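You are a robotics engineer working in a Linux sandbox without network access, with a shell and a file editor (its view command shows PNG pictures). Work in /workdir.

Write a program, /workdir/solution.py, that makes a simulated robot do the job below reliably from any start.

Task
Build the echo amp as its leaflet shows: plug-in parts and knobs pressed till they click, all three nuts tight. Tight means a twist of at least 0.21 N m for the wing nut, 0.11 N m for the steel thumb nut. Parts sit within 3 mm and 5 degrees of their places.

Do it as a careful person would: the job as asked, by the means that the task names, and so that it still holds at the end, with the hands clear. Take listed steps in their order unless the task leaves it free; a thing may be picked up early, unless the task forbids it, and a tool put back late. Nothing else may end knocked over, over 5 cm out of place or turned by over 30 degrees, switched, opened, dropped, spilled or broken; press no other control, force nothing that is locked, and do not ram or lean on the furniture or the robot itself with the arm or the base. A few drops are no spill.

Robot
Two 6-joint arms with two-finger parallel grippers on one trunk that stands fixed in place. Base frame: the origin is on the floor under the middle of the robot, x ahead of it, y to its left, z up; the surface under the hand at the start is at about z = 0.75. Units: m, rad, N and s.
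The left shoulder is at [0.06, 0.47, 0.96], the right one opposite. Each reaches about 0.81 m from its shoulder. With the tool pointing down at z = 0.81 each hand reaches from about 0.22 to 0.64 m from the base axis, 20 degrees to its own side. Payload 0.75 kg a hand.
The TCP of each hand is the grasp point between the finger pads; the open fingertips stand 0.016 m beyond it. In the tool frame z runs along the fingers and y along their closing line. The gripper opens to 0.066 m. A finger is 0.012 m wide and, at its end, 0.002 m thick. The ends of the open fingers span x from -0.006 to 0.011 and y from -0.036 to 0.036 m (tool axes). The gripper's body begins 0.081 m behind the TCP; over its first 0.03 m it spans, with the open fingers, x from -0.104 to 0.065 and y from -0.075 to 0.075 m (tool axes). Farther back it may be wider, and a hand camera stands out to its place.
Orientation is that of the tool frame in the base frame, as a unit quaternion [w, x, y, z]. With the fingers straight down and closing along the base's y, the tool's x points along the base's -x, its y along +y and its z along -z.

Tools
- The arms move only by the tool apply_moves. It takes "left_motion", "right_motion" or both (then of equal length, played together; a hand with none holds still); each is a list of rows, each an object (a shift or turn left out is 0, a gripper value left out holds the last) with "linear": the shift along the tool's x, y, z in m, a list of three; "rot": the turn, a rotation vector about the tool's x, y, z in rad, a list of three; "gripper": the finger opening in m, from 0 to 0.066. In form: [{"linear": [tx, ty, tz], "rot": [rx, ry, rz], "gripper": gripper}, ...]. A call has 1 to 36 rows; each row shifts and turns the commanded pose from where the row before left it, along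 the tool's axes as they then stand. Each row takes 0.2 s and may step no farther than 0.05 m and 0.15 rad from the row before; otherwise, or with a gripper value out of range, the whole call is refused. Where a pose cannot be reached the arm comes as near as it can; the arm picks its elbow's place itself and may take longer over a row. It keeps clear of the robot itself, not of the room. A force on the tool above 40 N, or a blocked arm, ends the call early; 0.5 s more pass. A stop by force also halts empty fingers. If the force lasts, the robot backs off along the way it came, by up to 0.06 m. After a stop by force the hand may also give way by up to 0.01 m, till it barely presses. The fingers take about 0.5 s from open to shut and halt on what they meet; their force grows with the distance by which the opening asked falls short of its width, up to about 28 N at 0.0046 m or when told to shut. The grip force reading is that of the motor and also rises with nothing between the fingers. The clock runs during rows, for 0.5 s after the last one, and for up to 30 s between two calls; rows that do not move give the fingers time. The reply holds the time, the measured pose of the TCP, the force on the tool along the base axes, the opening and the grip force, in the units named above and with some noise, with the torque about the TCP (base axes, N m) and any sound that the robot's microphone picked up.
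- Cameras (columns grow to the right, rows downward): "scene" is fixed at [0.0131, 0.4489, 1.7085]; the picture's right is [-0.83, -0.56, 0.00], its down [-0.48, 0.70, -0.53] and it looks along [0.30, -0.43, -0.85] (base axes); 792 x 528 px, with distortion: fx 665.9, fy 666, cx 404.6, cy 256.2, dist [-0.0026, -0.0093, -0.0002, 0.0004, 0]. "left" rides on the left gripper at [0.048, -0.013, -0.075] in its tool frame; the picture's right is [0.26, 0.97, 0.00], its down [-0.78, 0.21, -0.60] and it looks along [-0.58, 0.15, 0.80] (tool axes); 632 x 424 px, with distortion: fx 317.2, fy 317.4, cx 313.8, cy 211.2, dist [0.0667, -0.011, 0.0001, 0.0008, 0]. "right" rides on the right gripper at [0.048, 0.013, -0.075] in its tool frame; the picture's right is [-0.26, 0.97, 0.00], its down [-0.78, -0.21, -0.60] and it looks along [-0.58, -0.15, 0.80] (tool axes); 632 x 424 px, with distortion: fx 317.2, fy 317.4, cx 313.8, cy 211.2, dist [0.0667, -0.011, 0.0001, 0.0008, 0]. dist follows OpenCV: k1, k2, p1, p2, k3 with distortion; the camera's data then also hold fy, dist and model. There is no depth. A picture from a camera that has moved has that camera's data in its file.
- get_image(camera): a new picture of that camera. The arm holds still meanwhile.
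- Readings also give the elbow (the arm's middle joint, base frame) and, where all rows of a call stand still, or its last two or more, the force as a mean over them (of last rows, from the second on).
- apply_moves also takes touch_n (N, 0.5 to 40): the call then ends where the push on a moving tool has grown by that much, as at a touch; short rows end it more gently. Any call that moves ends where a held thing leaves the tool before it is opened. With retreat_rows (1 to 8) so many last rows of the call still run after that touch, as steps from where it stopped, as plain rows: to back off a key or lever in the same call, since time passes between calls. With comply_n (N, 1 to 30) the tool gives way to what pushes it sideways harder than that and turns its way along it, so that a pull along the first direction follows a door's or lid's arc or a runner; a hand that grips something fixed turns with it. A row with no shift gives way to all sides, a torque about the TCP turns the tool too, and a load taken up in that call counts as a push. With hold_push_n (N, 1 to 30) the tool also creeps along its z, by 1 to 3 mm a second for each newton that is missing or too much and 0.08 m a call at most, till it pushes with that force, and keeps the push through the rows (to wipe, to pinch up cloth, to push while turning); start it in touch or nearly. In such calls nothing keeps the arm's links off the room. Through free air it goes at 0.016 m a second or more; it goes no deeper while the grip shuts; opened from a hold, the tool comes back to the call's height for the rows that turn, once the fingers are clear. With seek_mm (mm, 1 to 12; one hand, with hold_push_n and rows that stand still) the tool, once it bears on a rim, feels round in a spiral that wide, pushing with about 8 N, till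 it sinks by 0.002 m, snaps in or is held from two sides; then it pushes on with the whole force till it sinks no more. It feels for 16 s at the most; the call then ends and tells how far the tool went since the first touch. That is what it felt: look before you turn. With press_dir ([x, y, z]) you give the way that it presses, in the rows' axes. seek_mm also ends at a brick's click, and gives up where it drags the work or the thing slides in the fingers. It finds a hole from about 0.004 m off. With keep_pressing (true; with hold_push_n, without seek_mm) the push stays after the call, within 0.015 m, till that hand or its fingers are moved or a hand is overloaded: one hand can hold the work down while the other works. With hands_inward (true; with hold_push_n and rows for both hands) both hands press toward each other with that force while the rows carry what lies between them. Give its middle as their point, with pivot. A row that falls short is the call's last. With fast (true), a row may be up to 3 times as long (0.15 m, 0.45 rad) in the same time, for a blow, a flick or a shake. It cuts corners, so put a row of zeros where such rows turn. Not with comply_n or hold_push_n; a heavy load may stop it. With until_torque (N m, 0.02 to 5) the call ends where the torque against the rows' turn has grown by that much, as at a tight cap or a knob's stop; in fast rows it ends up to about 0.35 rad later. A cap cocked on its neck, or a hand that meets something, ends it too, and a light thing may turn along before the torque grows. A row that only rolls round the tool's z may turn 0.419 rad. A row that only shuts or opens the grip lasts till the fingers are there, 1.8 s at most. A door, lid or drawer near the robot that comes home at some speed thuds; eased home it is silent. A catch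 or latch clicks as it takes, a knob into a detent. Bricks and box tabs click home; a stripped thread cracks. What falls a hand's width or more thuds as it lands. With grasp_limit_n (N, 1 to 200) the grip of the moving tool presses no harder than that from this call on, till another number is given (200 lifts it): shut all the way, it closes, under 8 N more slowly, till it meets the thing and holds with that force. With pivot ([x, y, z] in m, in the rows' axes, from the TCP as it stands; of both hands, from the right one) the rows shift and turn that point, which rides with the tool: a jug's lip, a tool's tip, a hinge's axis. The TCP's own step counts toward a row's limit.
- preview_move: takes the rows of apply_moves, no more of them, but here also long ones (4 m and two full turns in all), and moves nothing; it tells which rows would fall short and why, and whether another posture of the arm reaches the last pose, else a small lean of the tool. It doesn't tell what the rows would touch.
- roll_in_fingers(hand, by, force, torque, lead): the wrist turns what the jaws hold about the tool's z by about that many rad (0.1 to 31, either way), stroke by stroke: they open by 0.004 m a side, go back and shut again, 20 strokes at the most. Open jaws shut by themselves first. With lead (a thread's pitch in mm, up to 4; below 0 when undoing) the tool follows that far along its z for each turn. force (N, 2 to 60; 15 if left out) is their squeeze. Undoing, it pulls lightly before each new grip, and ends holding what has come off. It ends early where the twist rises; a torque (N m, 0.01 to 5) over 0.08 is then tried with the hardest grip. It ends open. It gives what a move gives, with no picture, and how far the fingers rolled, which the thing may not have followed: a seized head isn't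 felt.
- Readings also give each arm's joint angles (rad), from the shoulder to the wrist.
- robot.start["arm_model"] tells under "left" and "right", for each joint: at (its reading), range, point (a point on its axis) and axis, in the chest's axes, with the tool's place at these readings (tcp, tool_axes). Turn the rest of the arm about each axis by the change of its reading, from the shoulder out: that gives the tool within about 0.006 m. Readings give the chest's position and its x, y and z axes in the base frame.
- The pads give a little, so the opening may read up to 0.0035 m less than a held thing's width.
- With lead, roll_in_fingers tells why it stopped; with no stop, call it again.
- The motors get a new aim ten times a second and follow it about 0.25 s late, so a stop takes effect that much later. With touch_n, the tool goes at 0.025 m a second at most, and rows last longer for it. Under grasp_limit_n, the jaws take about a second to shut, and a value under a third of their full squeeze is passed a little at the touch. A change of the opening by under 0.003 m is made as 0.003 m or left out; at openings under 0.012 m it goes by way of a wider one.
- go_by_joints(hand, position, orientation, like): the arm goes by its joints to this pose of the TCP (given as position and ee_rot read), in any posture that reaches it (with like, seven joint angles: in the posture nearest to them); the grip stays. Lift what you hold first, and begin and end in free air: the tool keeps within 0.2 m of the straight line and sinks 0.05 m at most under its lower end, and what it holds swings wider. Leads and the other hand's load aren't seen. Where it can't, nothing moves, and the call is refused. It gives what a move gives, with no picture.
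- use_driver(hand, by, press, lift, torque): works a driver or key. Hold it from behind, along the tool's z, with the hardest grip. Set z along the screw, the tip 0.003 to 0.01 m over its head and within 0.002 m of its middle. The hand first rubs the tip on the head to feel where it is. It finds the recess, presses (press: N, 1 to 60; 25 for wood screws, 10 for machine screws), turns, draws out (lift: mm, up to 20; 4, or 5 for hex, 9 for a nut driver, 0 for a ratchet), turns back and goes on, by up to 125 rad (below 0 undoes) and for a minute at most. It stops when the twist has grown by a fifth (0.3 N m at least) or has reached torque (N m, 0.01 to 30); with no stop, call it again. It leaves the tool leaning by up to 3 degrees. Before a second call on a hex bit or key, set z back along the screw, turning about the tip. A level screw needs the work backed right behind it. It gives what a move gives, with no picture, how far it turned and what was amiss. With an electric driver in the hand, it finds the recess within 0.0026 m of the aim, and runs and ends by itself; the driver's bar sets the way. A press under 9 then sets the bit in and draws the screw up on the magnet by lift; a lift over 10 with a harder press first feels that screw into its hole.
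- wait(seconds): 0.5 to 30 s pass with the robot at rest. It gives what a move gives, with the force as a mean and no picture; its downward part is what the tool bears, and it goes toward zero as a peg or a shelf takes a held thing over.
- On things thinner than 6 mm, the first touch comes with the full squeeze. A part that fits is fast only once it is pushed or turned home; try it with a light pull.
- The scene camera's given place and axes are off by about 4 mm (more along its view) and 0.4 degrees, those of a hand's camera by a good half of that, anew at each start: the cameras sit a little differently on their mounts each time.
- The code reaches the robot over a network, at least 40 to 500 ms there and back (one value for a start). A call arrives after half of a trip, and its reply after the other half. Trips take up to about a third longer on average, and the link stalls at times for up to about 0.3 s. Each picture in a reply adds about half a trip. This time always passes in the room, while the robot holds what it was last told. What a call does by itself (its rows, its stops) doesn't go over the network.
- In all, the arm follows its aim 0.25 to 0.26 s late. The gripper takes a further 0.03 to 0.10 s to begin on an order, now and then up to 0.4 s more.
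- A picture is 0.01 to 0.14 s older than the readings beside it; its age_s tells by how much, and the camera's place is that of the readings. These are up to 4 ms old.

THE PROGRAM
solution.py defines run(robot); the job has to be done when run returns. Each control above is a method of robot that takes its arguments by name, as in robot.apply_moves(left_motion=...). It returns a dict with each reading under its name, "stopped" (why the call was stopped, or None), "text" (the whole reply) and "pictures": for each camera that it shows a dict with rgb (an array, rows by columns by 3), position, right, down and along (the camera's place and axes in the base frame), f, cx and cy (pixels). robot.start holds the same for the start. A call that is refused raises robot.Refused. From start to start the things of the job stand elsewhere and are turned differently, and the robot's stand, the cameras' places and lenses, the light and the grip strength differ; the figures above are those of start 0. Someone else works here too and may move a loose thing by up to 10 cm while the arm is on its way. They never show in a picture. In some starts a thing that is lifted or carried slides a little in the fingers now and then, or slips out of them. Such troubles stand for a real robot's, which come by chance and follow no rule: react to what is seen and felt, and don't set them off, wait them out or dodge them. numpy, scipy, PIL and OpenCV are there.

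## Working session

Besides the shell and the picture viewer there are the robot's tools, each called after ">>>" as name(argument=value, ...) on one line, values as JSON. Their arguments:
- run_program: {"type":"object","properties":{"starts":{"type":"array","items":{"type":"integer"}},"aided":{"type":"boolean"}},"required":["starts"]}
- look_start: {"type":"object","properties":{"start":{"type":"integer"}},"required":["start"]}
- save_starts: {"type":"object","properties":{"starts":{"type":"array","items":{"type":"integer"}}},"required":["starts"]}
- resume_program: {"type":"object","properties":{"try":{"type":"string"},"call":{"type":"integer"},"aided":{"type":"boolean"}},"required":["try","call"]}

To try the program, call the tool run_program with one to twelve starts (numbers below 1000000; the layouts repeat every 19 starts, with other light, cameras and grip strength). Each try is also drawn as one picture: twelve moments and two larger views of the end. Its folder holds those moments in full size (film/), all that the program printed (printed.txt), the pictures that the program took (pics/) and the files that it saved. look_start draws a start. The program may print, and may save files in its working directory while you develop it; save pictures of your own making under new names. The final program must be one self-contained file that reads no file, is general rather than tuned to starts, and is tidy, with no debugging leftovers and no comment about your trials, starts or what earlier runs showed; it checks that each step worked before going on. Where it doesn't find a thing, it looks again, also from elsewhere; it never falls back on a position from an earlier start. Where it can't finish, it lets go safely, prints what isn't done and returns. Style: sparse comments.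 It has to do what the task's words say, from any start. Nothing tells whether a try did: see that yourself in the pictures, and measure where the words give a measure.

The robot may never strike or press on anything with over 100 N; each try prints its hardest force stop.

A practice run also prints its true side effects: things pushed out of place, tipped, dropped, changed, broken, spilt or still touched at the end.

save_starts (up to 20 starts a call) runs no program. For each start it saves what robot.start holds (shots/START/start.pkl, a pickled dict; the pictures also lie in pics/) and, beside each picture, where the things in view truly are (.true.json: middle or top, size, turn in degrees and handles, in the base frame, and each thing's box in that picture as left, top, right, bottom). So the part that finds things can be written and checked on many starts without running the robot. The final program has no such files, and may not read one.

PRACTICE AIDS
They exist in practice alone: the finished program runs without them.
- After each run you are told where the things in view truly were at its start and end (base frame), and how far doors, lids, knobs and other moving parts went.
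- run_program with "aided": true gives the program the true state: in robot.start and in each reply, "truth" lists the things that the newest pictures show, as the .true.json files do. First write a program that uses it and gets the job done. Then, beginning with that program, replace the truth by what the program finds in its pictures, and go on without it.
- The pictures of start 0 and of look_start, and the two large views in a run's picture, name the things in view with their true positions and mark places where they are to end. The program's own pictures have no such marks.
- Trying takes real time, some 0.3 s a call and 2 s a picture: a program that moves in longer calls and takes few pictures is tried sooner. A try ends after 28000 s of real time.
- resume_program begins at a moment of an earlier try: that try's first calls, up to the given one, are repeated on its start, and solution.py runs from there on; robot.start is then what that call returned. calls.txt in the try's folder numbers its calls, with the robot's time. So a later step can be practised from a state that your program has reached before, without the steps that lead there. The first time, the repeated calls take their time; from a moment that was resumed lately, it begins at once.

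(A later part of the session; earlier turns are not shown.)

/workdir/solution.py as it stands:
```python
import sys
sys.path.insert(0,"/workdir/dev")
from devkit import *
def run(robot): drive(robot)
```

```bash
cd /workdir/dev; wc -l src/*; cat build.py; cat e16.py
```

```text
   252 src/p1_geom.py
   265 src/p2_parts.py
   239 src/p3_vision.py
    83 src/p4_filter.py
   236 src/p5_arm.py
   138 src/p6_room.py
   189 src/p7_find.py
   282 src/p8_world.py
   412 src/p9_bench.py
   127 src/pA_job.py
  2223 total
import sys,glob
src=''.join(open(f).read() for f in sorted(glob.glob('/workdir/dev/src/p*.py')))
open('/workdir/dev/core.py','w').write(src)
if len(sys.argv)>1:
    src='import sys\nsys.path.insert(0,"/workdir/dev")\nfrom devkit import *\n'+open('/workdir/dev/'+sys.argv[1]).read()
open('/workdir/solution.py','w').write(src.rstrip()+'\n')
def run(robot): drive(robot)
```

```bash
cd /workdir/dev; cat src/p9_bench.py
```

```text
# ---------------------------------------------------------------- handling things

# Tool poses, from a point, that show the point at a slant between the open fingers.
PEEKS = np.array([pose(R=DOWN @ about(Y, lean * DEG)) @ pose((back, 0, -height))
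                  for lean in LEANS[:9] for back, height in ((55, 50), (70, 85))])


class Bench(World):
    """The arms' skills at the table."""

    def travel(self, arm, goal, opening=None):
        if not self.other(arm).parked:
            self.park(self.other(arm))
        arm.parked = False
        self.steer(arm, goal, opening)

    def park(self, arm):
        side = np.sign(arm.shoulder[Y])
        self.steer(arm, pose((330, side * 480, 980), about(Z, -side * 0.3) @ DOWN))
        arm.parked = True

    def steer(self, arm, goal, opening=None):
        cargo = apply(arm.held.local, arm.held.shape.points) if arm.held else np.zeros((0, 3))
        path = route(self.room(), arm, goal, max(arm.gap, opening or 0), cargo)
        motions = np.diff([arm.exact_joints()] + path, axis=0)
        path = [q + arm.trail(motion) for q, motion in zip(path, motions) if np.abs(motion).max() > 0.004]
        if path:
            arm.follow(path + [path[-1]])
        if opening is not None and abs(opening - arm.opening) > 0.5:
            arm.grip(opening)
        arm.lead = np.zeros(6)

    def settle(self, arm, goal, sideways, upward):
        for _ in range(5):
            arm.land(goal)
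            miss = apply(arm.T, PINCH) - apply(goal, PINCH)
            if norm(miss[:2]) < sideways and abs(miss[Z]) < upward:
                break

    def find_top(self, thing):
        """Looks at an end of a lying part to learn which end is its top."""
        tools = shifted(YAWS[:, None] @ PEEKS, thing.middle).reshape(-1, 4, 4)
        room, costs, votes = self.room([thing]), [], []
        for arm in self.arms:
            ways = (tools @ arm.camera.local)[:, :3, 3] - thing.middle
            sight = thing.middle + np.linspace(0.15, 1, 30)[:, None, None] * ways
            hidden = (sight[..., Z] < room.maps[4][room.cells(sight)]).any(0)
            costs.append(grasp_costs(self.room(), arm, raised(tools, -10), 52, 0.1) + 9 * hidden + norm(ways) / 40
                         + 8 * (1 - np.abs(unit(ways) @ thing.T[:3, Z])))
        costs = np.array(costs)
        for _ in range(4):
            a, k = np.unravel_index(costs.argmin(), costs.shape)
            costs[a, norm(tools[:, :3, 3] - tools[k, :3, 3]) < 35] += 3
            arm = self.arms[a]
            self.travel(arm, tools[k], 66)
            if (arm.camera.place - thing.middle) @ thing.T[:3, Z] < 0:
                thing.local, votes = half_turned(thing.local, thing.shape), [-vote for vote in votes]
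            view = self.view(arm)
            if not self.measure(view, arm, thing, NUDGED):
                raise Failed(f"the {thing.name} is not where it was")
            marked, plain = (shade(sample(view.image, view.project(apply(thing.fit.T, points))[None])[0].mean(0))
                             for points in thing.kind.badge)
            silver = shade(SILVER) - shade(thing.shape.colour)
            votes.append((marked - plain) @ silver / (silver @ silver) - 0.24)
            self.note(view, arm, f"top {thing.name} {np.round(votes, 2)} {thing.fit.share:.2f}")
            if abs(sum(votes)) > 0.12:
                break
        if sum(votes) < 0:
            thing.local = half_turned(thing.local, thing.shape)
        thing.top_known = True

    def take(self, arm, thing, grip):
        start, width = thing.middle, grip.width

        def goal():
            return thing.T @ grip.T

        def check():
            if not self.look(arm, thing, doubt=NUDGED) or norm(thing.middle - start) > 12:
                raise Failed(f"the {thing.name} is not where it was")

        self.travel(arm, raised(goal(), 42), self.room([thing]).opening(goal(), grip))
        check()
        arm.land(raised(goal(), 14))
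        check()
        self.settle(arm, goal(), 1.0, 0.8)
        off = twist_between(np.eye(4), inverse(arm.T) @ goal())
        arm.grip(0)
        if not max(width - 4.5, 0.6 * width) < arm.gap < width + 2:
            raise Failed(f"the grip missed the {thing.name}")
        thing.origin = thing.T
        thing.reset(arm, nudged(np.eye(4), off * (1, 0, 1, 0, 1, 0)) @ inverse(grip.T), IN_HAND)
        arm.held, arm.load, arm.hold = thing, thing.kind.weight, grip

    def check_grip(self, arm, at_amp=False):
        """Measures how the held thing lies in the fingers."""
        thing = arm.held
        if arm.gap < 0.5 * arm.hold.width or not self.look(arm, thing, SLIPPED, at_amp):
            raise Failed(f"the {thing.name} is not in the fingers as it was")

    def let_go(self, arm, parent):
        thing, arm.held, arm.load = arm.held, None, 0.0
        thing.attach(parent)
        arm.grip(self.room([thing]).opening(arm.T, arm.hold))
        arm.rise(35)

    def set_down(self, arm, T, checked=True):
        thing = arm.held

        def goal(height):
            return raised(T @ inverse(thing.local), height)

        self.travel(arm, goal(25))
        if checked:
            self.check_grip(arm)
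        arm.land(goal(4))
        arm.sink(thing.place[Z] - T[Z, 3] + 1)
        self.let_go(arm, None)
        thing.reset(None, T, SET_DOWN)
        if not self.look(arm, thing, doubt=NUDGED):
            raise Failed(f"the {thing.name} did not stay as it was set down")

    def free(self, arm):
        """Puts back what the hand carries, opens it and lifts it clear."""
        thing = arm.held
        for _ in range(2):
            if arm.held and not thing.mounted and arm.gap > 0.5 * arm.hold.width:
                with suppress(Failed):
                    arm.rise(25)
                    self.set_down(arm, thing.origin, checked=False)
        if arm.held and thing.mounted:
            thing.attach(None if thing is self.chassis else self.chassis)
        elif arm.held:
            self.things.remove(thing)
        arm.held, arm.load = None, 0.0
        with suppress(Stopped):
            arm.grip(min(arm.gap + 10, 66))
            arm.rise(45)

    def drag(self, arm, goal):
        """Pulls what the hand grips along the table till the tool is at the goal."""
        lead = np.zeros(6)
        for _ in range(10):
            way = twist_between(arm.T, goal)
            if norm(way[:2]) < 5:
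                break
            q = arm.joints(nudged(arm.T, way * min(1, 20 / norm(way[:2]))))
            arm.go(q + lead)
            lead = np.clip(lead + 0.6 * (q - arm.exact_joints()), -0.1, 0.1)
        arm.go(arm.exact_joints())

    def haul(self, chassis, goal):
        """Slides the chassis over the table."""
        costs = self.costs(self.room([chassis]), CHASSIS, [chassis.T, goal], 0.3).sum(0)[..., 0]
        a, g = np.unravel_index(costs.argmin(), costs.shape)
        if np.isinf(costs.min()):
            raise Failed("the chassis is out of reach")
        arm = self.arms[a]
        self.take(arm, chassis, CHASSIS.grips[g])
        for _ in range(8):
            chassis.loosen(NUDGED / 4 + IN_HAND / 4)
            way = twist_between(chassis.T, goal) if self.look(arm, chassis, doubt=NUDGED) else np.zeros(6)
            print("   haul", arm.name, way[:3].round(), (way[3:] / DEG).round(1), round(arm.gap, 1))
            if norm(way[:2]) < 7:
                break
            self.drag(arm, nudged(chassis.T, way * min(1, 45 / norm(way[:2]))) @ inverse(chassis.local))
        self.let_go(arm, None)
        chassis.reset(None, CHASSIS.resting(chassis.T), spread((3, 3, 1), (0.1, 0.1, 2)))
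        if not self.look(arm, chassis, doubt=NUDGED):
            raise Failed("the chassis is not where it was left")

    def spots(self, room, thing, goal):
        """Poses in which to set a thing down, for either arm and between the two, and how cramped they are."""
        grid = np.array([(x, y, TABLE_Z) for x in range(290, 640, 10) for y in range(-520, 530, 10)])
        free = room.free_radius(grid) - min(thing.shape.radius, 40)
        far = np.array([norm(grid[:, :2] - arm.shoulder[:2]) for arm in self.arms])
        detour = norm(grid - thing.place) + norm(grid - goal)
        merits = [np.minimum(free, 90) - 0.5 * np.maximum(np.abs(d - 420) - 50, 0) - 0.05 * detour for d in far]
        merits += [np.minimum(free, 40) - 0.5 * np.maximum(far[k], 650) - np.maximum(far[1 - k], 560) for k in (0, 1)]
        merits += [np.minimum(free, 55) - np.maximum(far.max(0), 570)]
        chosen, left = [], free > 12
        for merit in merits + merits:
            if left.any():
                chosen.append(np.where(left, merit, -np.inf).argmax())
                left &= norm(grid - grid[chosen[-1]]) > 25
        poses = shifted(thing.kind.poses, grid[chosen, None]).reshape(-1, 4, 4)
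        free = room.free_radius(placed(poses, thing.shape.points)).min(1)
        return poses[free > 10], np.maximum(50 - free[free > 10], 0) / 20

    def costs(self, room, kind, poses, lean_cost):
        """Grasp costs by pose, arm, grip and symmetric turn of the part."""
        tools = np.reshape(poses, (-1, 1, 1, 4, 4)) @ kind.turns @ kind.tools[:, None]
        return np.stack([grasp_costs(room, arm, tools, kind.widths[:, None], lean_cost) for arm in self.arms],
                        1) + kind.fines[:, None]

    def plan(self, thing, site):
        """The arm and grip to take a thing with, and where to set it down first. With no site, it is only put aside."""
        kind, room = thing.kind, self.room([thing])
        here = self.costs(room, kind, thing.T, 0.3)[0]
        direct = np.full(here.shape[:2], np.inf)
        if site:
            direct = self.costs(room, kind, site.T, 1e3 if site.torque else 1.0)[0].min(-1)
            direct[:, kind.fines >= MAKESHIFT] = np.inf
        onward = direct
        if (here.min(-1) + direct).min() > REGRASP:
            poses, cramped = self.spots(room, thing, site.T[:3, 3] if site else thing.place)
            there = self.costs(room, kind, poses, 0.3) + cramped[:, None, None, None] / 2
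            detour = norm(poses[:, :3, 3] - thing.place) / 400
            for _ in range(4):
                beyond = (there.min(-1) + onward).min((1, 2)) if site else detour
                through = there + REGRASP + beyond[:, None, None, None]
                onward = np.minimum(direct, through.min((0, 3), initial=np.inf))
        total = here + onward[..., None]
        a, g, turn_index = np.unravel_index(total.argmin(), total.shape)
        if total.min() > 100:
            raise Failed(f"no way to bring the {thing.name} to its place")
        stop = None
        if direct[a, g] > onward[a, g]:
            k, other_turn = np.unravel_index(through[:, a, g].argmin(), through[:, a, g].shape)
            stop = poses[k] @ kind.turns[other_turn]
        self.total = total.min()
        return self.arms[a], g, kind.turns[turn_index], stop

    def ease(self, thing, without=(), ghosts=()):
        """The cost of the best grip on a thing where it lies, as if other things were gone or were there."""
        return self.costs(Room(self.ground, self.bodies([thing, *without]) + list(ghosts)), thing.kind, thing.T, 0.3).min()

    def clear_away(self, things, area):
        """Puts things aside, off the area that these points span."""
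        ground = self.ground.copy()
        Room.stamp(self.ground, area * (1, 1, 0) + (TABLE_Z + 0.5) * UP)
        try:
            for thing in things:
                self.lift(thing, None)
        finally:
            self.ground = ground

    def unblock(self, thing):
        """Moves a loose neighbour that keeps the hand from a thing."""
        if np.isinf(self.ease(thing)):
            for other in sorted(self.loose(), key=lambda other: norm(other.place - thing.place))[1:6]:
                if np.isfinite(self.ease(thing, [other])) and np.isfinite(self.ease(other)):
                    return self.clear_away([other], thing.place + 75 * YAWS[:, :3, X])

    def lift(self, thing, site):
        """Picks a thing up and, if it needs another grip, sets it down. Returns the arm that still holds it."""
        self.unblock(thing)
        if not thing.top_known and tilt_of(thing.T) > 1:
            self.find_top(thing)
        arm, g, turned, stop = self.plan(thing, site)
        thing.local, grip = thing.local @ turned, thing.kind.grips[g]
        if stop is None and thing.shape.radius > 50:
            self.travel(arm, raised(site.T @ grip.T, 45), 66)
            if not self.bearings(self.view(arm), arm):
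                raise Failed("the amp is not where it was")
        self.take(arm, thing, grip)
        arm.rise(20)
        self.check_grip(arm)
        if stop is None:
            return arm
        self.set_down(arm, stop)
        return None

    def fetch(self, thing, site):
        """Gets the thing into a hand that can bring it to its site. Returns that arm."""
        for _ in range(7):
            arm = self.lift(thing, site)
            if arm:
                return arm
        raise Failed(f"the {thing.name} could not be regrasped")

    def enter(self, arm, site):
        """Lines the held part up over its site and lowers it in, feeling around if it does not go."""
        thing = arm.held
        tools = site.T @ site.kind.turns @ inverse(thing.local)
        awkward = grasp_costs(self.room(), arm, tools, arm.hold.width, 1.0)
        roll = joints_for(shifted(tools, -arm.shoulder))[0][:, 5]
        site.local = site.local @ site.kind.turns[(np.minimum(awkward, 50) + 0.1 * np.abs(roll + 1.5 * (site.torque > 0))).argmin()]

        def goal(height, side=(0, 0)):
            return shifted(site.T @ inverse(thing.local), (*side, site.entry + height))

        self.travel(arm, goal(60 if thing.kind is HOOD else 25))
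        self.check_grip(arm, True)
        for attempt in range(9):
            side = 0.45 * np.sqrt(max(attempt - 1, 0)) * about(Z, 2.4 * attempt)[:2, X]
            for landing in range(5):
                arm.land(goal(3, side))
                if not landing:
                    self.check_grip(arm, True)
                off = apply(thing.T, site.keys) - apply(goal(3, side) @ thing.local, site.keys)
                if norm(off[:, :2]).max() < site.play * (1 + landing / 5):
                    break
            before = site.miss(thing)
            arm.sink(site.miss(thing)[1] - site.entry + 4.5)
            if site.miss(thing)[1] > site.entry - 2.2:
                print("   stuck", np.round(site.miss(thing), 2), arm.force)
                arm.go(arm.aim + arm.lean_on(-3 * UP, thing.place))
            print("   enter", attempt, landing, np.round(before, 2), np.round(site.miss(thing), 2), arm.force)
            if site.miss(thing)[1] < site.entry - 2.2:
                return
        raise Failed(f"the {thing.name} does not go in")

    def press(self, arm, site, point, forces):
        """Bears down harder and harder till the part is heard to click or something gives."""
        q, level = arm.aim, arm.place[Z]
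        with suppress(Stopped):
            for force in forces:
                if "snap" in arm.heard or arm.place[Z] < level - 2.5:
                    break
                arm.go(q + arm.lean_on(-force * UP, point))
                print("   press", force, arm.force, round(arm.place[Z] - level, 1), arm.heard)
            arm.go(q)
        site.done = "snap" in arm.heard

    def insert(self, thing, site):
        """Brings a part to its site. A nut is left in the fingers, on the start of its thread."""
        arm = self.fetch(thing, site)
        arm.heard = ""
        self.enter(arm, site)
        site.part, site.arm, thing.mounted = thing, arm, True
        if site.torque:
            arm.sink(site.miss(thing)[1] - 4)
            return
        arm.sink(site.miss(thing)[1] + 0.5)
        if site.clicks:
            self.press(arm, site, thing.place, (7, 10, 13, 16))
        else:
            arm.go(arm.aim + arm.lean_on(-3 * UP, thing.place))
        print("   seat", np.round(site.miss(thing), 2))
        self.chassis.loosen(JOLTED * (1 + site.miss(thing)[0] ** 2))
        self.let_go(arm, site.base)
        thing.reset(site.base, site.local @ spin(yaw_of(inverse(site.T) @ thing.T)), SEATED)
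        seen = self.look(arm, thing, SLIPPED, True)
        sideways, height = site.miss(thing)
        print("   left", seen, np.round(site.miss(thing), 2))
        site.done |= not site.clicks and seen and sideways < 3 and height < 2

    def push_home(self, site):
        """Presses on the top of a part that stands in its socket, with the fingertips."""
        thing, kind = site.part, site.kind
        top = thing.shape.high[Z] * UP
        grips = (kind.turns[:, None] @ kind.tools[kind.widths == kind.widths[0]]).reshape(-1, 4, 4)
        grips = shifted(grips, top - (grips @ (PINCH[X], 0, TIP, 1))[:, :3])
        room, tools = self.room([thing]), thing.T @ grips
        costs = np.array([grasp_costs(room, arm, tools, -3, 2.0) + 0.01 * norm((tools - arm.T)[:, :3, Y]) + arm.parked
                          for arm in self.arms])
        a, g = np.unravel_index(costs.argmin(), costs.shape)
        arm, grip = self.arms[a], grips[g]
        self.travel(arm, raised(thing.T @ grip, 25), 0 if kind.shape.high[:2].max() < 11 else 12)
        if not self.look(arm, thing, SLIPPED, True) or site.miss(thing)[0] > 4:
            site.give_up()
        self.settle(arm, raised(thing.T @ grip, 4), 1.2, 2)
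        arm.heard = ""
        arm.sink(4.5)
        self.press(arm, site, apply(thing.T, top), (10, 14, 18, 21, 24, 27))
        arm.rise(30)
        self.chassis.loosen(JOLTED)

    def regrip(self, site, ahead):
        """Grips a nut on its thread, so far ahead of the roll axis."""
        nut, arm, winged = site.part, site.arm, site.kind is WING

        def goal():
            roll = joints_for(shifted(pose(nut.place, DOWN), -arm.shoulder))[0][5]
            heading = roll + 1.5 + (wrap(yaw_of(nut.T) - roll - 1.5, np.pi) if winged else 0)
            R = about(Z, heading) @ DOWN
            return pose(nut.place + (TIP + (4.5 if winged else 3.8) - site.miss(nut)[1]) * UP - ahead * R[:, X], R)

        if arm.parked or norm(arm.place - nut.place) > 35:
            self.travel(arm, raised(goal(), 25), 42 if winged else 26)
            if not self.look(arm, nut, SLIPPED, True):
                site.give_up()
        self.settle(arm, goal(), 1.0, 0.7)
        arm.grip(0)
        nut.attach(arm)
        arm.held = nut

    def screw(self, site):
        """Turns a nut home in strokes. A wing nut is tight at its torque, a round one once the fingers have slipped on it."""
        nut, arm, winged = site.part, site.arm, site.kind is WING
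        height, free, proof, near_seat, unseen = min(site.miss(nut)[1], 5.0), [], 0.0, False, 0
        for stroke in range(32):
            if not arm.held:
                self.regrip(site, 2.5 if near_seat else 0.8)
            start, idle = arm.aim, np.mean(free) if free else 0.1
            if winged:
                extra = arm.twist(np.pi, 0.45, idle + 1.45 * site.torque) - idle
                proof += 0.5 * (near_seat and extra[-1] >= 1.45 * site.torque)
            else:
                extra = (arm.twist(1.8, 0.3) if near_seat else arm.twist(np.pi, 0.45)) - idle
                proof += near_seat * max(extra.mean(), 0) / (2.7 * site.torque)
            free += list(extra + idle) if stroke and height > 2 else []
            height = max(height - (arm.aim - start)[5] / 7.3, 0)
            seated = site.local @ pose((0, 0, height), about(Z, yaw_of(inverse(site.T) @ nut.T)))
            nut.reset(site.base, seated, spread((0.3, 0.3, 0.5), (0.3, 0.3, 15 if winged else 1)))
            arm.held = None
            self.chassis.loosen(4 * JOLTED)
            arm.grip(42 if winged else 26)
            if not stroke or height < 1.5:
                self.look(arm, nut, at_amp=True)
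            arm.go(start)
            unseen = 0 if self.look(arm, nut, at_amp=True) else unseen + 1
            height = site.miss(nut)[1]
            near_seat = height < 0.7 or height < 2 and extra.mean() > 0.06
            print("   stroke", stroke, np.round(site.miss(nut), 1), round(idle, 3), (extra * 100).round(), round(proof, 2), TRUE(self, nut))
            if unseen > 2 and not proof:
                site.give_up()
            if proof >= 1:
                site.done = True
                return arm.rise(35)
        raise Failed(f"the {nut.name} does not tighten")
```

```bash
cd /workdir/dev; cat src/pA_job.py src/p8_world.py
```

```text
# ---------------------------------------------------------------- the job

# Where a hand goes to survey its side of the table: x, y, z, yaw and lean in degrees.
TOUR = ([(320, 120, 1090, 0, 8)] + [(270, y, 960, 0, 0) for y in (20, 190, 360, 520)]
        + [(400, y, 950, 0, 12) for y in (450, 250, 70)]
        + [(480, y, 970, 90, 18) for y in (130, 250, 370)] + [(480, y, 970, -90, 18) for y in (400, 280, 160)])


class Job(Bench):
    def __init__(self, robot):
        super().__init__(robot)
        self.sites, self.tours = [], 0

    def survey(self):
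        """Tours the table with both hand cameras, each time along another way, till the whole kit is found."""
        for _ in range(3):
            shots, offset = [], about(Z, 2.4 * self.tours) @ (30, 0, -15) * (self.tours > 0)
            self.tours += 1
            for arm in self.arms:
                side = np.sign(arm.shoulder[Y])
                for x, y, z, yaw, lean in TOUR:
                    R = about(Y, -lean * DEG) @ about(Z, side * (yaw + offset[Y] / 2) * DEG) @ DOWN
                    self.travel(arm, pose((x, side * y, z) + offset, R), 66)
                    shots.append((arm, arm.reply, arm.picture()))
            self.keep(shots)
            try:
                self.take_stock(shots)
            finally:
                for arm in self.arms:
                    arm.call("wait", seconds=0.5)
            if not self.missing():
                return
        raise Failed("not found: " + ", ".join(kind.name for kind in self.missing()))

    def berth(self, chassis):
        """The shift of the chassis that brings its sites best into reach, and the loose things in its way."""
        shifts = np.array([(x, y, 0) for x in range(-220, 50, 10) for y in range(-150, 160, 10)], float)
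        way = np.linspace(0, 1, 13)[:, None, None, None] * shifts[:, None]
        small = [thing for thing in self.loose() if thing.kind.perch < 2 and thing.kind is not HOOD]
        free = self.room(small + [chassis]).free_radius(apply(chassis.T, chassis.shape.footprint(0, 24)) + way).min(2)
        cost = np.where((free[2:] >= np.clip(free[0] - 1, 2, 10)).all(0) | ~shifts.any(1), 0, np.inf)
        cost += norm(shifts) / 80 + np.maximum(16 - free[-1], 0) / 8 + 0.7 * shifts.any(1)
        hinders = []
        for thing in small:
            points = apply(inverse(chassis.T), apply(thing.T, thing.shape.points[::4]) - way)
            gap = (np.abs(points[..., :2]) - chassis.shape.high[:2]).max(-1).min(2)
            hinders.append((gap < np.minimum(gap[0] - 1, 12)).any(0) | (gap[-1] < 14))
            cost += (3 if thing.kind is TONE else 1) * hinders[-1]
        for site in self.sites:
            options = []
            for arm in self.arms:
                far = norm((site.T[:3, 3] + shifts - arm.shoulder)[:, :2]) + 20 * (site.kind is HOOD)
                handed = min(norm((thing.place - arm.shoulder)[:2]) for thing in self.all_of(site.kind)) > 700
                options.append((np.maximum(far - 550, 0) / 30) ** 2 + 50 * (site.torque > 0) * (far > 580)
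                               + handed * (1.5 + site.kind.shape.radius / 25))
            cost += np.min(options, 0)
        best = cost.argmin()
        print("   berth", shifts[best], round(cost[best], 1), "stay", round(cost[~shifts.any(1)][0], 1),
              [thing.name for thing, hinder in zip(small, hinders) if hinder[best]])
        return shifts[best], [thing for thing, hinder in zip(small, hinders) if hinder[best]]

    def make_room(self):
        """Clears the way and slides the chassis to where both hands reach it."""
        chassis = self.chassis
        for _ in range(3):
            shift, hindrances = self.berth(chassis)
            lane = apply(chassis.T, chassis.shape.footprint(20))
            self.clear_away(hindrances, np.r_[lane, lane + shift])
            if not shift.any():
                return
            self.haul(chassis, shifted(chassis.T, shift))

    def fill(self, site):
        if site.kind is HOOD and not site.part:
            hood = self.all_of(HOOD)[0]
            near = [thing for thing in self.loose() if thing is not hood and norm(thing.place - site.T[:3, 3]) < 220]
            self.clear_away([thing for thing in near if self.ease(thing, [hood], [(hood.shape, site.T)]) > 5],
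                            apply(site.T, hood.shape.footprint(30)))
        if not site.part:
            spare = [thing for thing in self.loose() if thing.kind is site.kind]
            places = [other.T[Y, 3] for other in self.sites if other.kind is site.kind and not other.part]
            self.insert(sorted(spare, key=lambda thing: thing.place[Y])[sorted(places).index(site.T[Y, 3])], site)
        if site.torque:
            self.screw(site)
        elif site.clicks and not site.done:
            self.push_home(site)
        elif not site.done:
            site.give_up()
        if not site.done:
            raise Failed(f"the {site.kind.name} has not clicked")

    def work(self):
        """Goes on from where the job stands."""
        self.survey()
        if not any(site.part for site in self.sites):
            self.sites = leaflet(self.chassis)
            self.make_room()
        for site in self.undone():
            self.fill(site)

    def undone(self):
        return [site for site in self.sites if not site.done]

    def build(self):
        """Works till the amp is built or the same step has gone wrong several times."""
        for arm in self.arms:
            self.measure_fingers(arm, self.robot.start["pictures"][arm.name])
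        setbacks = []
        while setbacks.count(len(self.undone())) < 5:
            try:
                return self.work()
            except Failed as trouble:
                print(f"Setback: {trouble}.")
                setbacks.append(len(self.undone()))
                for arm in self.arms:
                    if not arm.parked:
                        self.free(arm)


def run(robot):
    job = Job(robot)
    job.build()
    for arm in job.arms:
        with suppress(Failed):
            job.park(arm)
    undone = [site.kind.name for site in job.undone()] if job.sites else ["everything"]
    print("Not done: " + ", ".join(undone) + "." if undone else "The amp is built.")
# ---------------------------------------------------------------- the table and its things

LYING = np.diag(np.r_[1, 1, 0.3, 0.6 * DEG, 0.6 * DEG, 3 * DEG] ** 2)
PROPPED = spread((1, 1, 3), (2, 2, 3))
UNCALIBRATED = spread((15, 15, 12), (4, 4, 6))
ROUGH = spread((6, 6, 1.5), (0.5, 0.5, 8))
SLIPPED = spread((3, 3, 3), (5, 5, 3))
NUDGED = spread((4, 4, 0.3), (0.5, 0.5, 6))
JOLTED = spread((0.7, 0.7, 0), (0, 0, 0.25))
SHOVED = spread((4, 4, 0), (0, 0, 2))
SET_DOWN = spread((1.5, 1.5, 0.3), (0.4, 0.4, 3))
SEATED = spread((0.6, 0.6, 0.2), (0.25, 0.25, 1))
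REGRASP = 3.0
IN_HAND = spread((1.5, 0.6, 1.0), (1, 2, 1.5))
FINGERS = {side: finger_shape(side, 0) for side in (-1, 1)}
FINGER_COVERS = {side: finger_shape(side, 1.0) for side in (-1, 1)}


class Thing(Frame):
    def __init__(self, kalman, kind, T, cov):
        super().__init__(kalman, None, T, cov)
        self.kind, self.shape, self.name, self.mounted = kind, kind.shape, kind.name, kind is CHASSIS
        self.top_known, self.origin = not kind.badge, T

    @property
    def middle(self):
        return apply(self.T, self.shape.middle)

    @property
    def perched(self):
        return not self.parent and self.kind.perch > 2 and self.place[Z] > TABLE_Z + 2 and tilt_of(self.T) < 0.3


class Site:
    """Where a part belongs: on which other site, how high above its seat it enters, and which points must line up."""

    def __init__(self, kind, under, place, entry=0.0, keys=((0, 0, 0),), play=0.6, clicks=False, torque=0.0):
        self.kind, self.under, self.local, self.entry = kind, under, pose(place), entry
        self.keys, self.play, self.clicks, self.torque = np.array(keys, float), play, clicks, torque
        self.part, self.arm, self.done = None, None, False

    @property
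    def base(self):
        return self.under.part

    @property
    def T(self):
        return (self.base or self.under).T @ self.local

    def miss(self, thing):
        """How far the thing's key points are off sideways, and how high above the seat."""
        off = apply(inverse(self.T) @ thing.T, self.keys) - self.keys
        return norm(off[:, :2]).max(), off[:, Z].mean()

    def give_up(self):
        """Counts the part as loose again."""
        self.part.attach(None)
        self.part.mounted, self.part = False, None
        raise Failed(f"the {self.kind.name} is not in its place")


def leaflet(chassis):
    """The sites in the order of the leaflet's steps."""
    def socket(kind, x, y, *_, **options):
        return Site(kind, main, (x, y, 1.6), 4.7, clicks=True, **options)

    root = Site(CHASSIS, None, (0, 0, 0))
    root.part = chassis
    tone = Site(TONE, root, (0, -46, 30), 8.5, [(-71, 6, 0), (71, 6, 0)], 0.8)
    main = Site(MAIN, root, (34, 30, 17.1), 8.5, [(-53, -22, 0), (53, -22, 0)], 0.8)
    return [Site(RING, root, (*POST, 7), 46), Site(DISC, root, (*POST, 33), 20),
            Site(WING, root, (*POST, 41.7), 11.3, torque=0.21), tone, main,
            socket(FUSE, *SOCKETS["fuse"]), socket(RELAY, *SOCKETS["relay"]), *(socket(CAP, *at) for at in CAP_SOCKETS),
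            socket(SINK, *SOCKETS["sink"], keys=[(-20, 0, 0), (20, 0, 0)]),
            socket(BLUE_MODULE, *SOCKETS["blue"]), socket(RED_MODULE, *SOCKETS["red"]),
            Site(HOOD, root, (0, 0, 7), 15.4, [(*at, 0) for at in STUDS], 0.9),
            *(Site(NUT, root, (*at, 61), 11, torque=0.11) for at in STUDS),
            *(Site(KNOB, tone, (x, 0, 33), 12, clicks=True) for x, _ in SHAFTS)]


class World:
    """The table with its things, as far as the cameras have shown them."""

    def __init__(self, robot):
        self.robot, self.kalman, self.things = robot, Filter(), []
        self.arms = [Arm(robot, self.kalman, name) for name in HANDS]
        self.ground, self.searched = np.full(Room.SIZE, TABLE_Z, np.float32), PLAN[..., X] < 660

    @property
    def chassis(self):
        return self.things[0]

    def other(self, arm):
        return self.arms[arm is self.arms[0]]

    def add(self, kind, T, cov):
        self.things.append(Thing(self.kalman, kind, T, cov))
        return self.things[-1]

    def all_of(self, kind):
        return [thing for thing in self.things if thing.kind is kind]

    def loose(self):
        return [thing for thing in self.things if not thing.mounted and not thing.parent]

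    def bodies(self, without=()):
        return [(thing.shape, thing.T) for thing in self.things if thing not in without]

    def room(self, without=()):
        return Room(self.ground, [(t.shape, t.T) for t in self.things if t not in without and t.parent not in self.arms])

    def view(self, arm, picture=None):
        picture = picture or arm.picture()
        tool = inverse(arm.camera.local)
        own = [(FINGER_COVERS[side], tool @ pose((0, side * arm.gap / 2, 0))) for side in (-1, 1)]
        view = View(picture, arm.camera.T, own, arm.gain)
        arm.gain = view.gain
        return view

    def fit(self, view, H, shape, T, others, doubt=0):
        cov = self.kalman.doubt(H) + doubt
        J = view.jacobian(apply(T, shape.middle)[None], T[:3, 3])[0]
        reach = min(3 * np.sqrt(np.linalg.eigvalsh(J @ cov @ J.T).max()), 45)
        return view.track(shape, T, cov, others, reach if reach > 4 else 0)

    def accept(self, view, arm, H, T, fit, floor):
        soften = np.linalg.inv(np.eye(6) + fit.info @ floor)
        self.kalman.update(H, soften @ fit.info, soften @ (fit.info @ twist_between(T, fit.T) + fit.pull))
        view.camera = arm.camera.T

    def measure(self, view, arm, thing, doubt=None, least=0.55):
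        """Fits a known thing to the picture and, if it matches, learns from that. With doubt, it may have shifted."""
        if not view.shows(thing.middle, thing.shape.radius):
            return False
        T, others = thing.T, [(t.shape, t.T) for t in self.things if t is not thing]
        if thing.kind in (BLUE_MODULE, RED_MODULE) and thing.perched:
            others.append((RACK, T))
        H = thing.against(arm.camera)
        mover = self.chassis if doubt is SHOVED else thing
        thing.fit = fit = self.fit(view, H, thing.shape, T, others)
        if doubt is not None and fit.share < 0.9:
            A = lever(mover.place, thing.place)
            wider = self.fit(view, H, thing.shape, T, others, A @ doubt @ A.T)
            if wider.share > max(fit.share + 0.08, 0.55) and wider.count > 60 * (doubt is SHOVED):
                thing.fit = fit = wider
        if fit.share < (0.4 if thing is arm.held else least) or fit.count < 15:
            return False
        step = twist_between(T, fit.T)
        surprise = (step @ fit.info @ step - 2 * np.trace(fit.info @ self.kalman.doubt(H))) / fit.count - 0.7
        if doubt is not None and surprise > 0:
            mover.loosen(doubt * min(surprise / 25, 1))
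        size, ray = thing.shape.radius, thing.middle - view.camera[:3, 3]
        floor = spread(0.12, 0.15 / size / DEG)
        floor[:3, :3] += np.outer(ray, ray) * (0.2 / size) ** 2
        self.accept(view, arm, H, T, fit, floor)
        return True

    def measure_fingers(self, arm, picture=None):
        view = self.view(arm, picture)
        view.own = []
        for side in (-1, 1):
            T = arm.T @ pose((0, side * arm.gap / 2, 0))
            H = arm.against(arm.camera, T[:3, 3])
            fit = self.fit(view, H, FINGERS[side], T, [])
            if fit.share > 0.6:
                self.accept(view, arm, H, T, fit, spread(0.3, 0.3))

    def bearings(self, view, arm):
        """Measures the large parts of the amp, which may have slid as a whole. Tells whether one was seen."""
        seen = False
        for kind in (HOOD, MAIN, CHASSIS, TONE):
            for mark in self.all_of(kind):
                if mark.mounted:
                    seen |= self.measure(view, arm, mark, None if seen or kind is TONE else SHOVED)
        return seen

    def look(self, arm, thing, doubt=None, at_amp=False):
        """Measures a thing in a new picture, and the amp too if asked. Tells whether they were seen; a large thing may hide the amp."""
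        view = self.view(arm)
        placed = not at_amp or self.bearings(view, arm) or thing.shape.radius > 50
        return self.measure(view, arm, thing, doubt) and placed

    def recall(self, shot):
        """The view of an earlier picture, from where its camera is now believed to have been."""
        arm, reply, picture = shot
        arm.take_in(reply)
        arm.moved_to(camera_pose(picture) @ inverse(arm.mount))
        return self.view(arm, picture)

    def scans(self, shots, without=()):
        return [Scan(self.recall(shot), self.bodies(without)) for shot in shots]

    def sightings(self, shots):
        """Guesses at the chassis in single pictures of an arm whose errors are still unknown, the best first."""
        found = []
        for shot in shots:
            scan = Scan(self.recall(shot), [])
            found += [(merit, T, shot) for merit, T, _ in find([scan], CHASSIS, PLAN[..., X] < 640, 2, UNCALIBRATED)[:1]]
            if found and found[-1][0] > 1.25:
                break
        return sorted((guess for guess in found if guess[0] > 0.75), key=lambda guess: -guess[0])

    def anchor(self, shots):
        """Finds the chassis, and by it the arms' largest errors."""
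        found = [self.sightings([shot for shot in shots if shot[0] is arm]) for arm in self.arms]
        pairs = [(a, b) for a, b in itertools.product(*found) if norm(twist_between(a[1], b[1]) * (1, 1, 1, 0, 0, 250)) < 120]
        if not pairs:
            raise Failed("the chassis is not in sight")
        pair = max(pairs, key=lambda pair: pair[0][0] + pair[1][0])
        chassis = self.add(CHASSIS, CHASSIS.resting(pair[0][1]), spread((60, 60, 1), (0.1, 0.1, 20)))
        for _, T, shot in pair:
            view, arm = self.recall(shot), shot[0]
            H = chassis.against(arm.camera)
            fit = view.track(chassis.shape, chassis.T, self.kalman.doubt(H), start=T)
            self.accept(view, arm, H, chassis.T, fit, spread(1, 0.5))
        self.study(shots, chassis)

    def study(self, shots, thing):
        """Measures a thing in all these pictures, the surest ones first."""
        for least in (0.8, 0.7, 0.55):
            shots = [shot for shot in shots if not self.measure(self.recall(shot), shot[0], thing, least=least)]

    def discover(self, shots, scans, kind):
        """Adds the missing things of a kind that the scans show."""
        count, cov, line = KIT[kind] - len(self.all_of(kind)), PROPPED if kind is TONE else LYING, ""
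        for merit, T, *dbg in find(scans, kind, self.searched, count + 2, cov + ROUGH):
            middle = apply(T, kind.shape.middle)
            if all(norm(middle - thing.middle) > 12 for thing in self.things):
                line += f" {merit:.2f}" + "*" * int(count and merit > 0.85)
                if count and merit > 0.85:
                    count -= 1
                    thing = self.add(kind, kind.resting(T), cov + ROUGH * (1, 1, 0, 0, 0, 1))
                    best = best_scans(scans, kind.shape, T, 3) if kind.shape.radius < 50 else range(len(shots))
                    self.study([shots[k] for k in best], thing)
                    for scan in scans:
                        scan.leave_out([(thing.shape, thing.T)])
        print("|" + kind.name[:4] + line if line else "", end="")

    def chart(self, scans):
        """Maps what stands on the table besides the kit."""
        heights = relief(scans, self.bodies())
        self.searched = (heights >= TABLE_Z) & (heights <= TABLE_Z + CLUTTER)
        cells = [np.clip((Room.CORNER[k] + np.arange(Room.SIZE[k]) - PLAN[0, 0, k]) / PACE + 0.5, 0, PLAN.shape[k] - 1)
                 for k in (X, Y)]
        self.ground = heights[np.ix_(*(axis.astype(int) for axis in cells))]
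        for thing in self.things:
            if thing.perched:
                Room.stamp(self.ground, apply(thing.T, thing.shape.footprint(-6 if thing.kind is MAIN else 4)))

    def review(self, shots):
        """Forgets the loose things that are no longer where they were, and with a bare chassis everything."""
        for shot in shots:
            self.bearings(self.recall(shot), shot[0])
        doubtful = self.loose() + [self.chassis] * (len(self.loose()) == len(self.things) - 1)
        scans = self.scans(shots, doubtful)
        for thing in doubtful:
            seen = [self.measure(self.recall(shots[k]), shots[k][0], thing, SET_DOWN, 0.6)
                    for k in best_scans(scans, thing.shape, thing.T, 4)]
            if seen and np.mean(seen) < 0.5:
                print("   gone", thing.name, seen)
                self.things = [other for other in self.things if other is not thing and thing.kind is not CHASSIS]

    def take_stock(self, shots):
        """Finds the kit in the pictures of a tour, the large parts first, as they teach the arms' errors."""
        if self.things:
            self.review(shots)
        if not self.things:
            self.anchor(shots)
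        for kind in self.missing():
            if kind.shape.radius > 50:
                self.discover(shots, self.scans(shots), kind)
        scans = self.scans(shots)
        self.chart(scans)
        for _ in range(2):
            for kind in self.missing():
                self.discover(shots, scans, kind)
            self.chart(scans)

    def missing(self):
        return [kind for kind, count in KIT.items() if len(self.all_of(kind)) < count]
```

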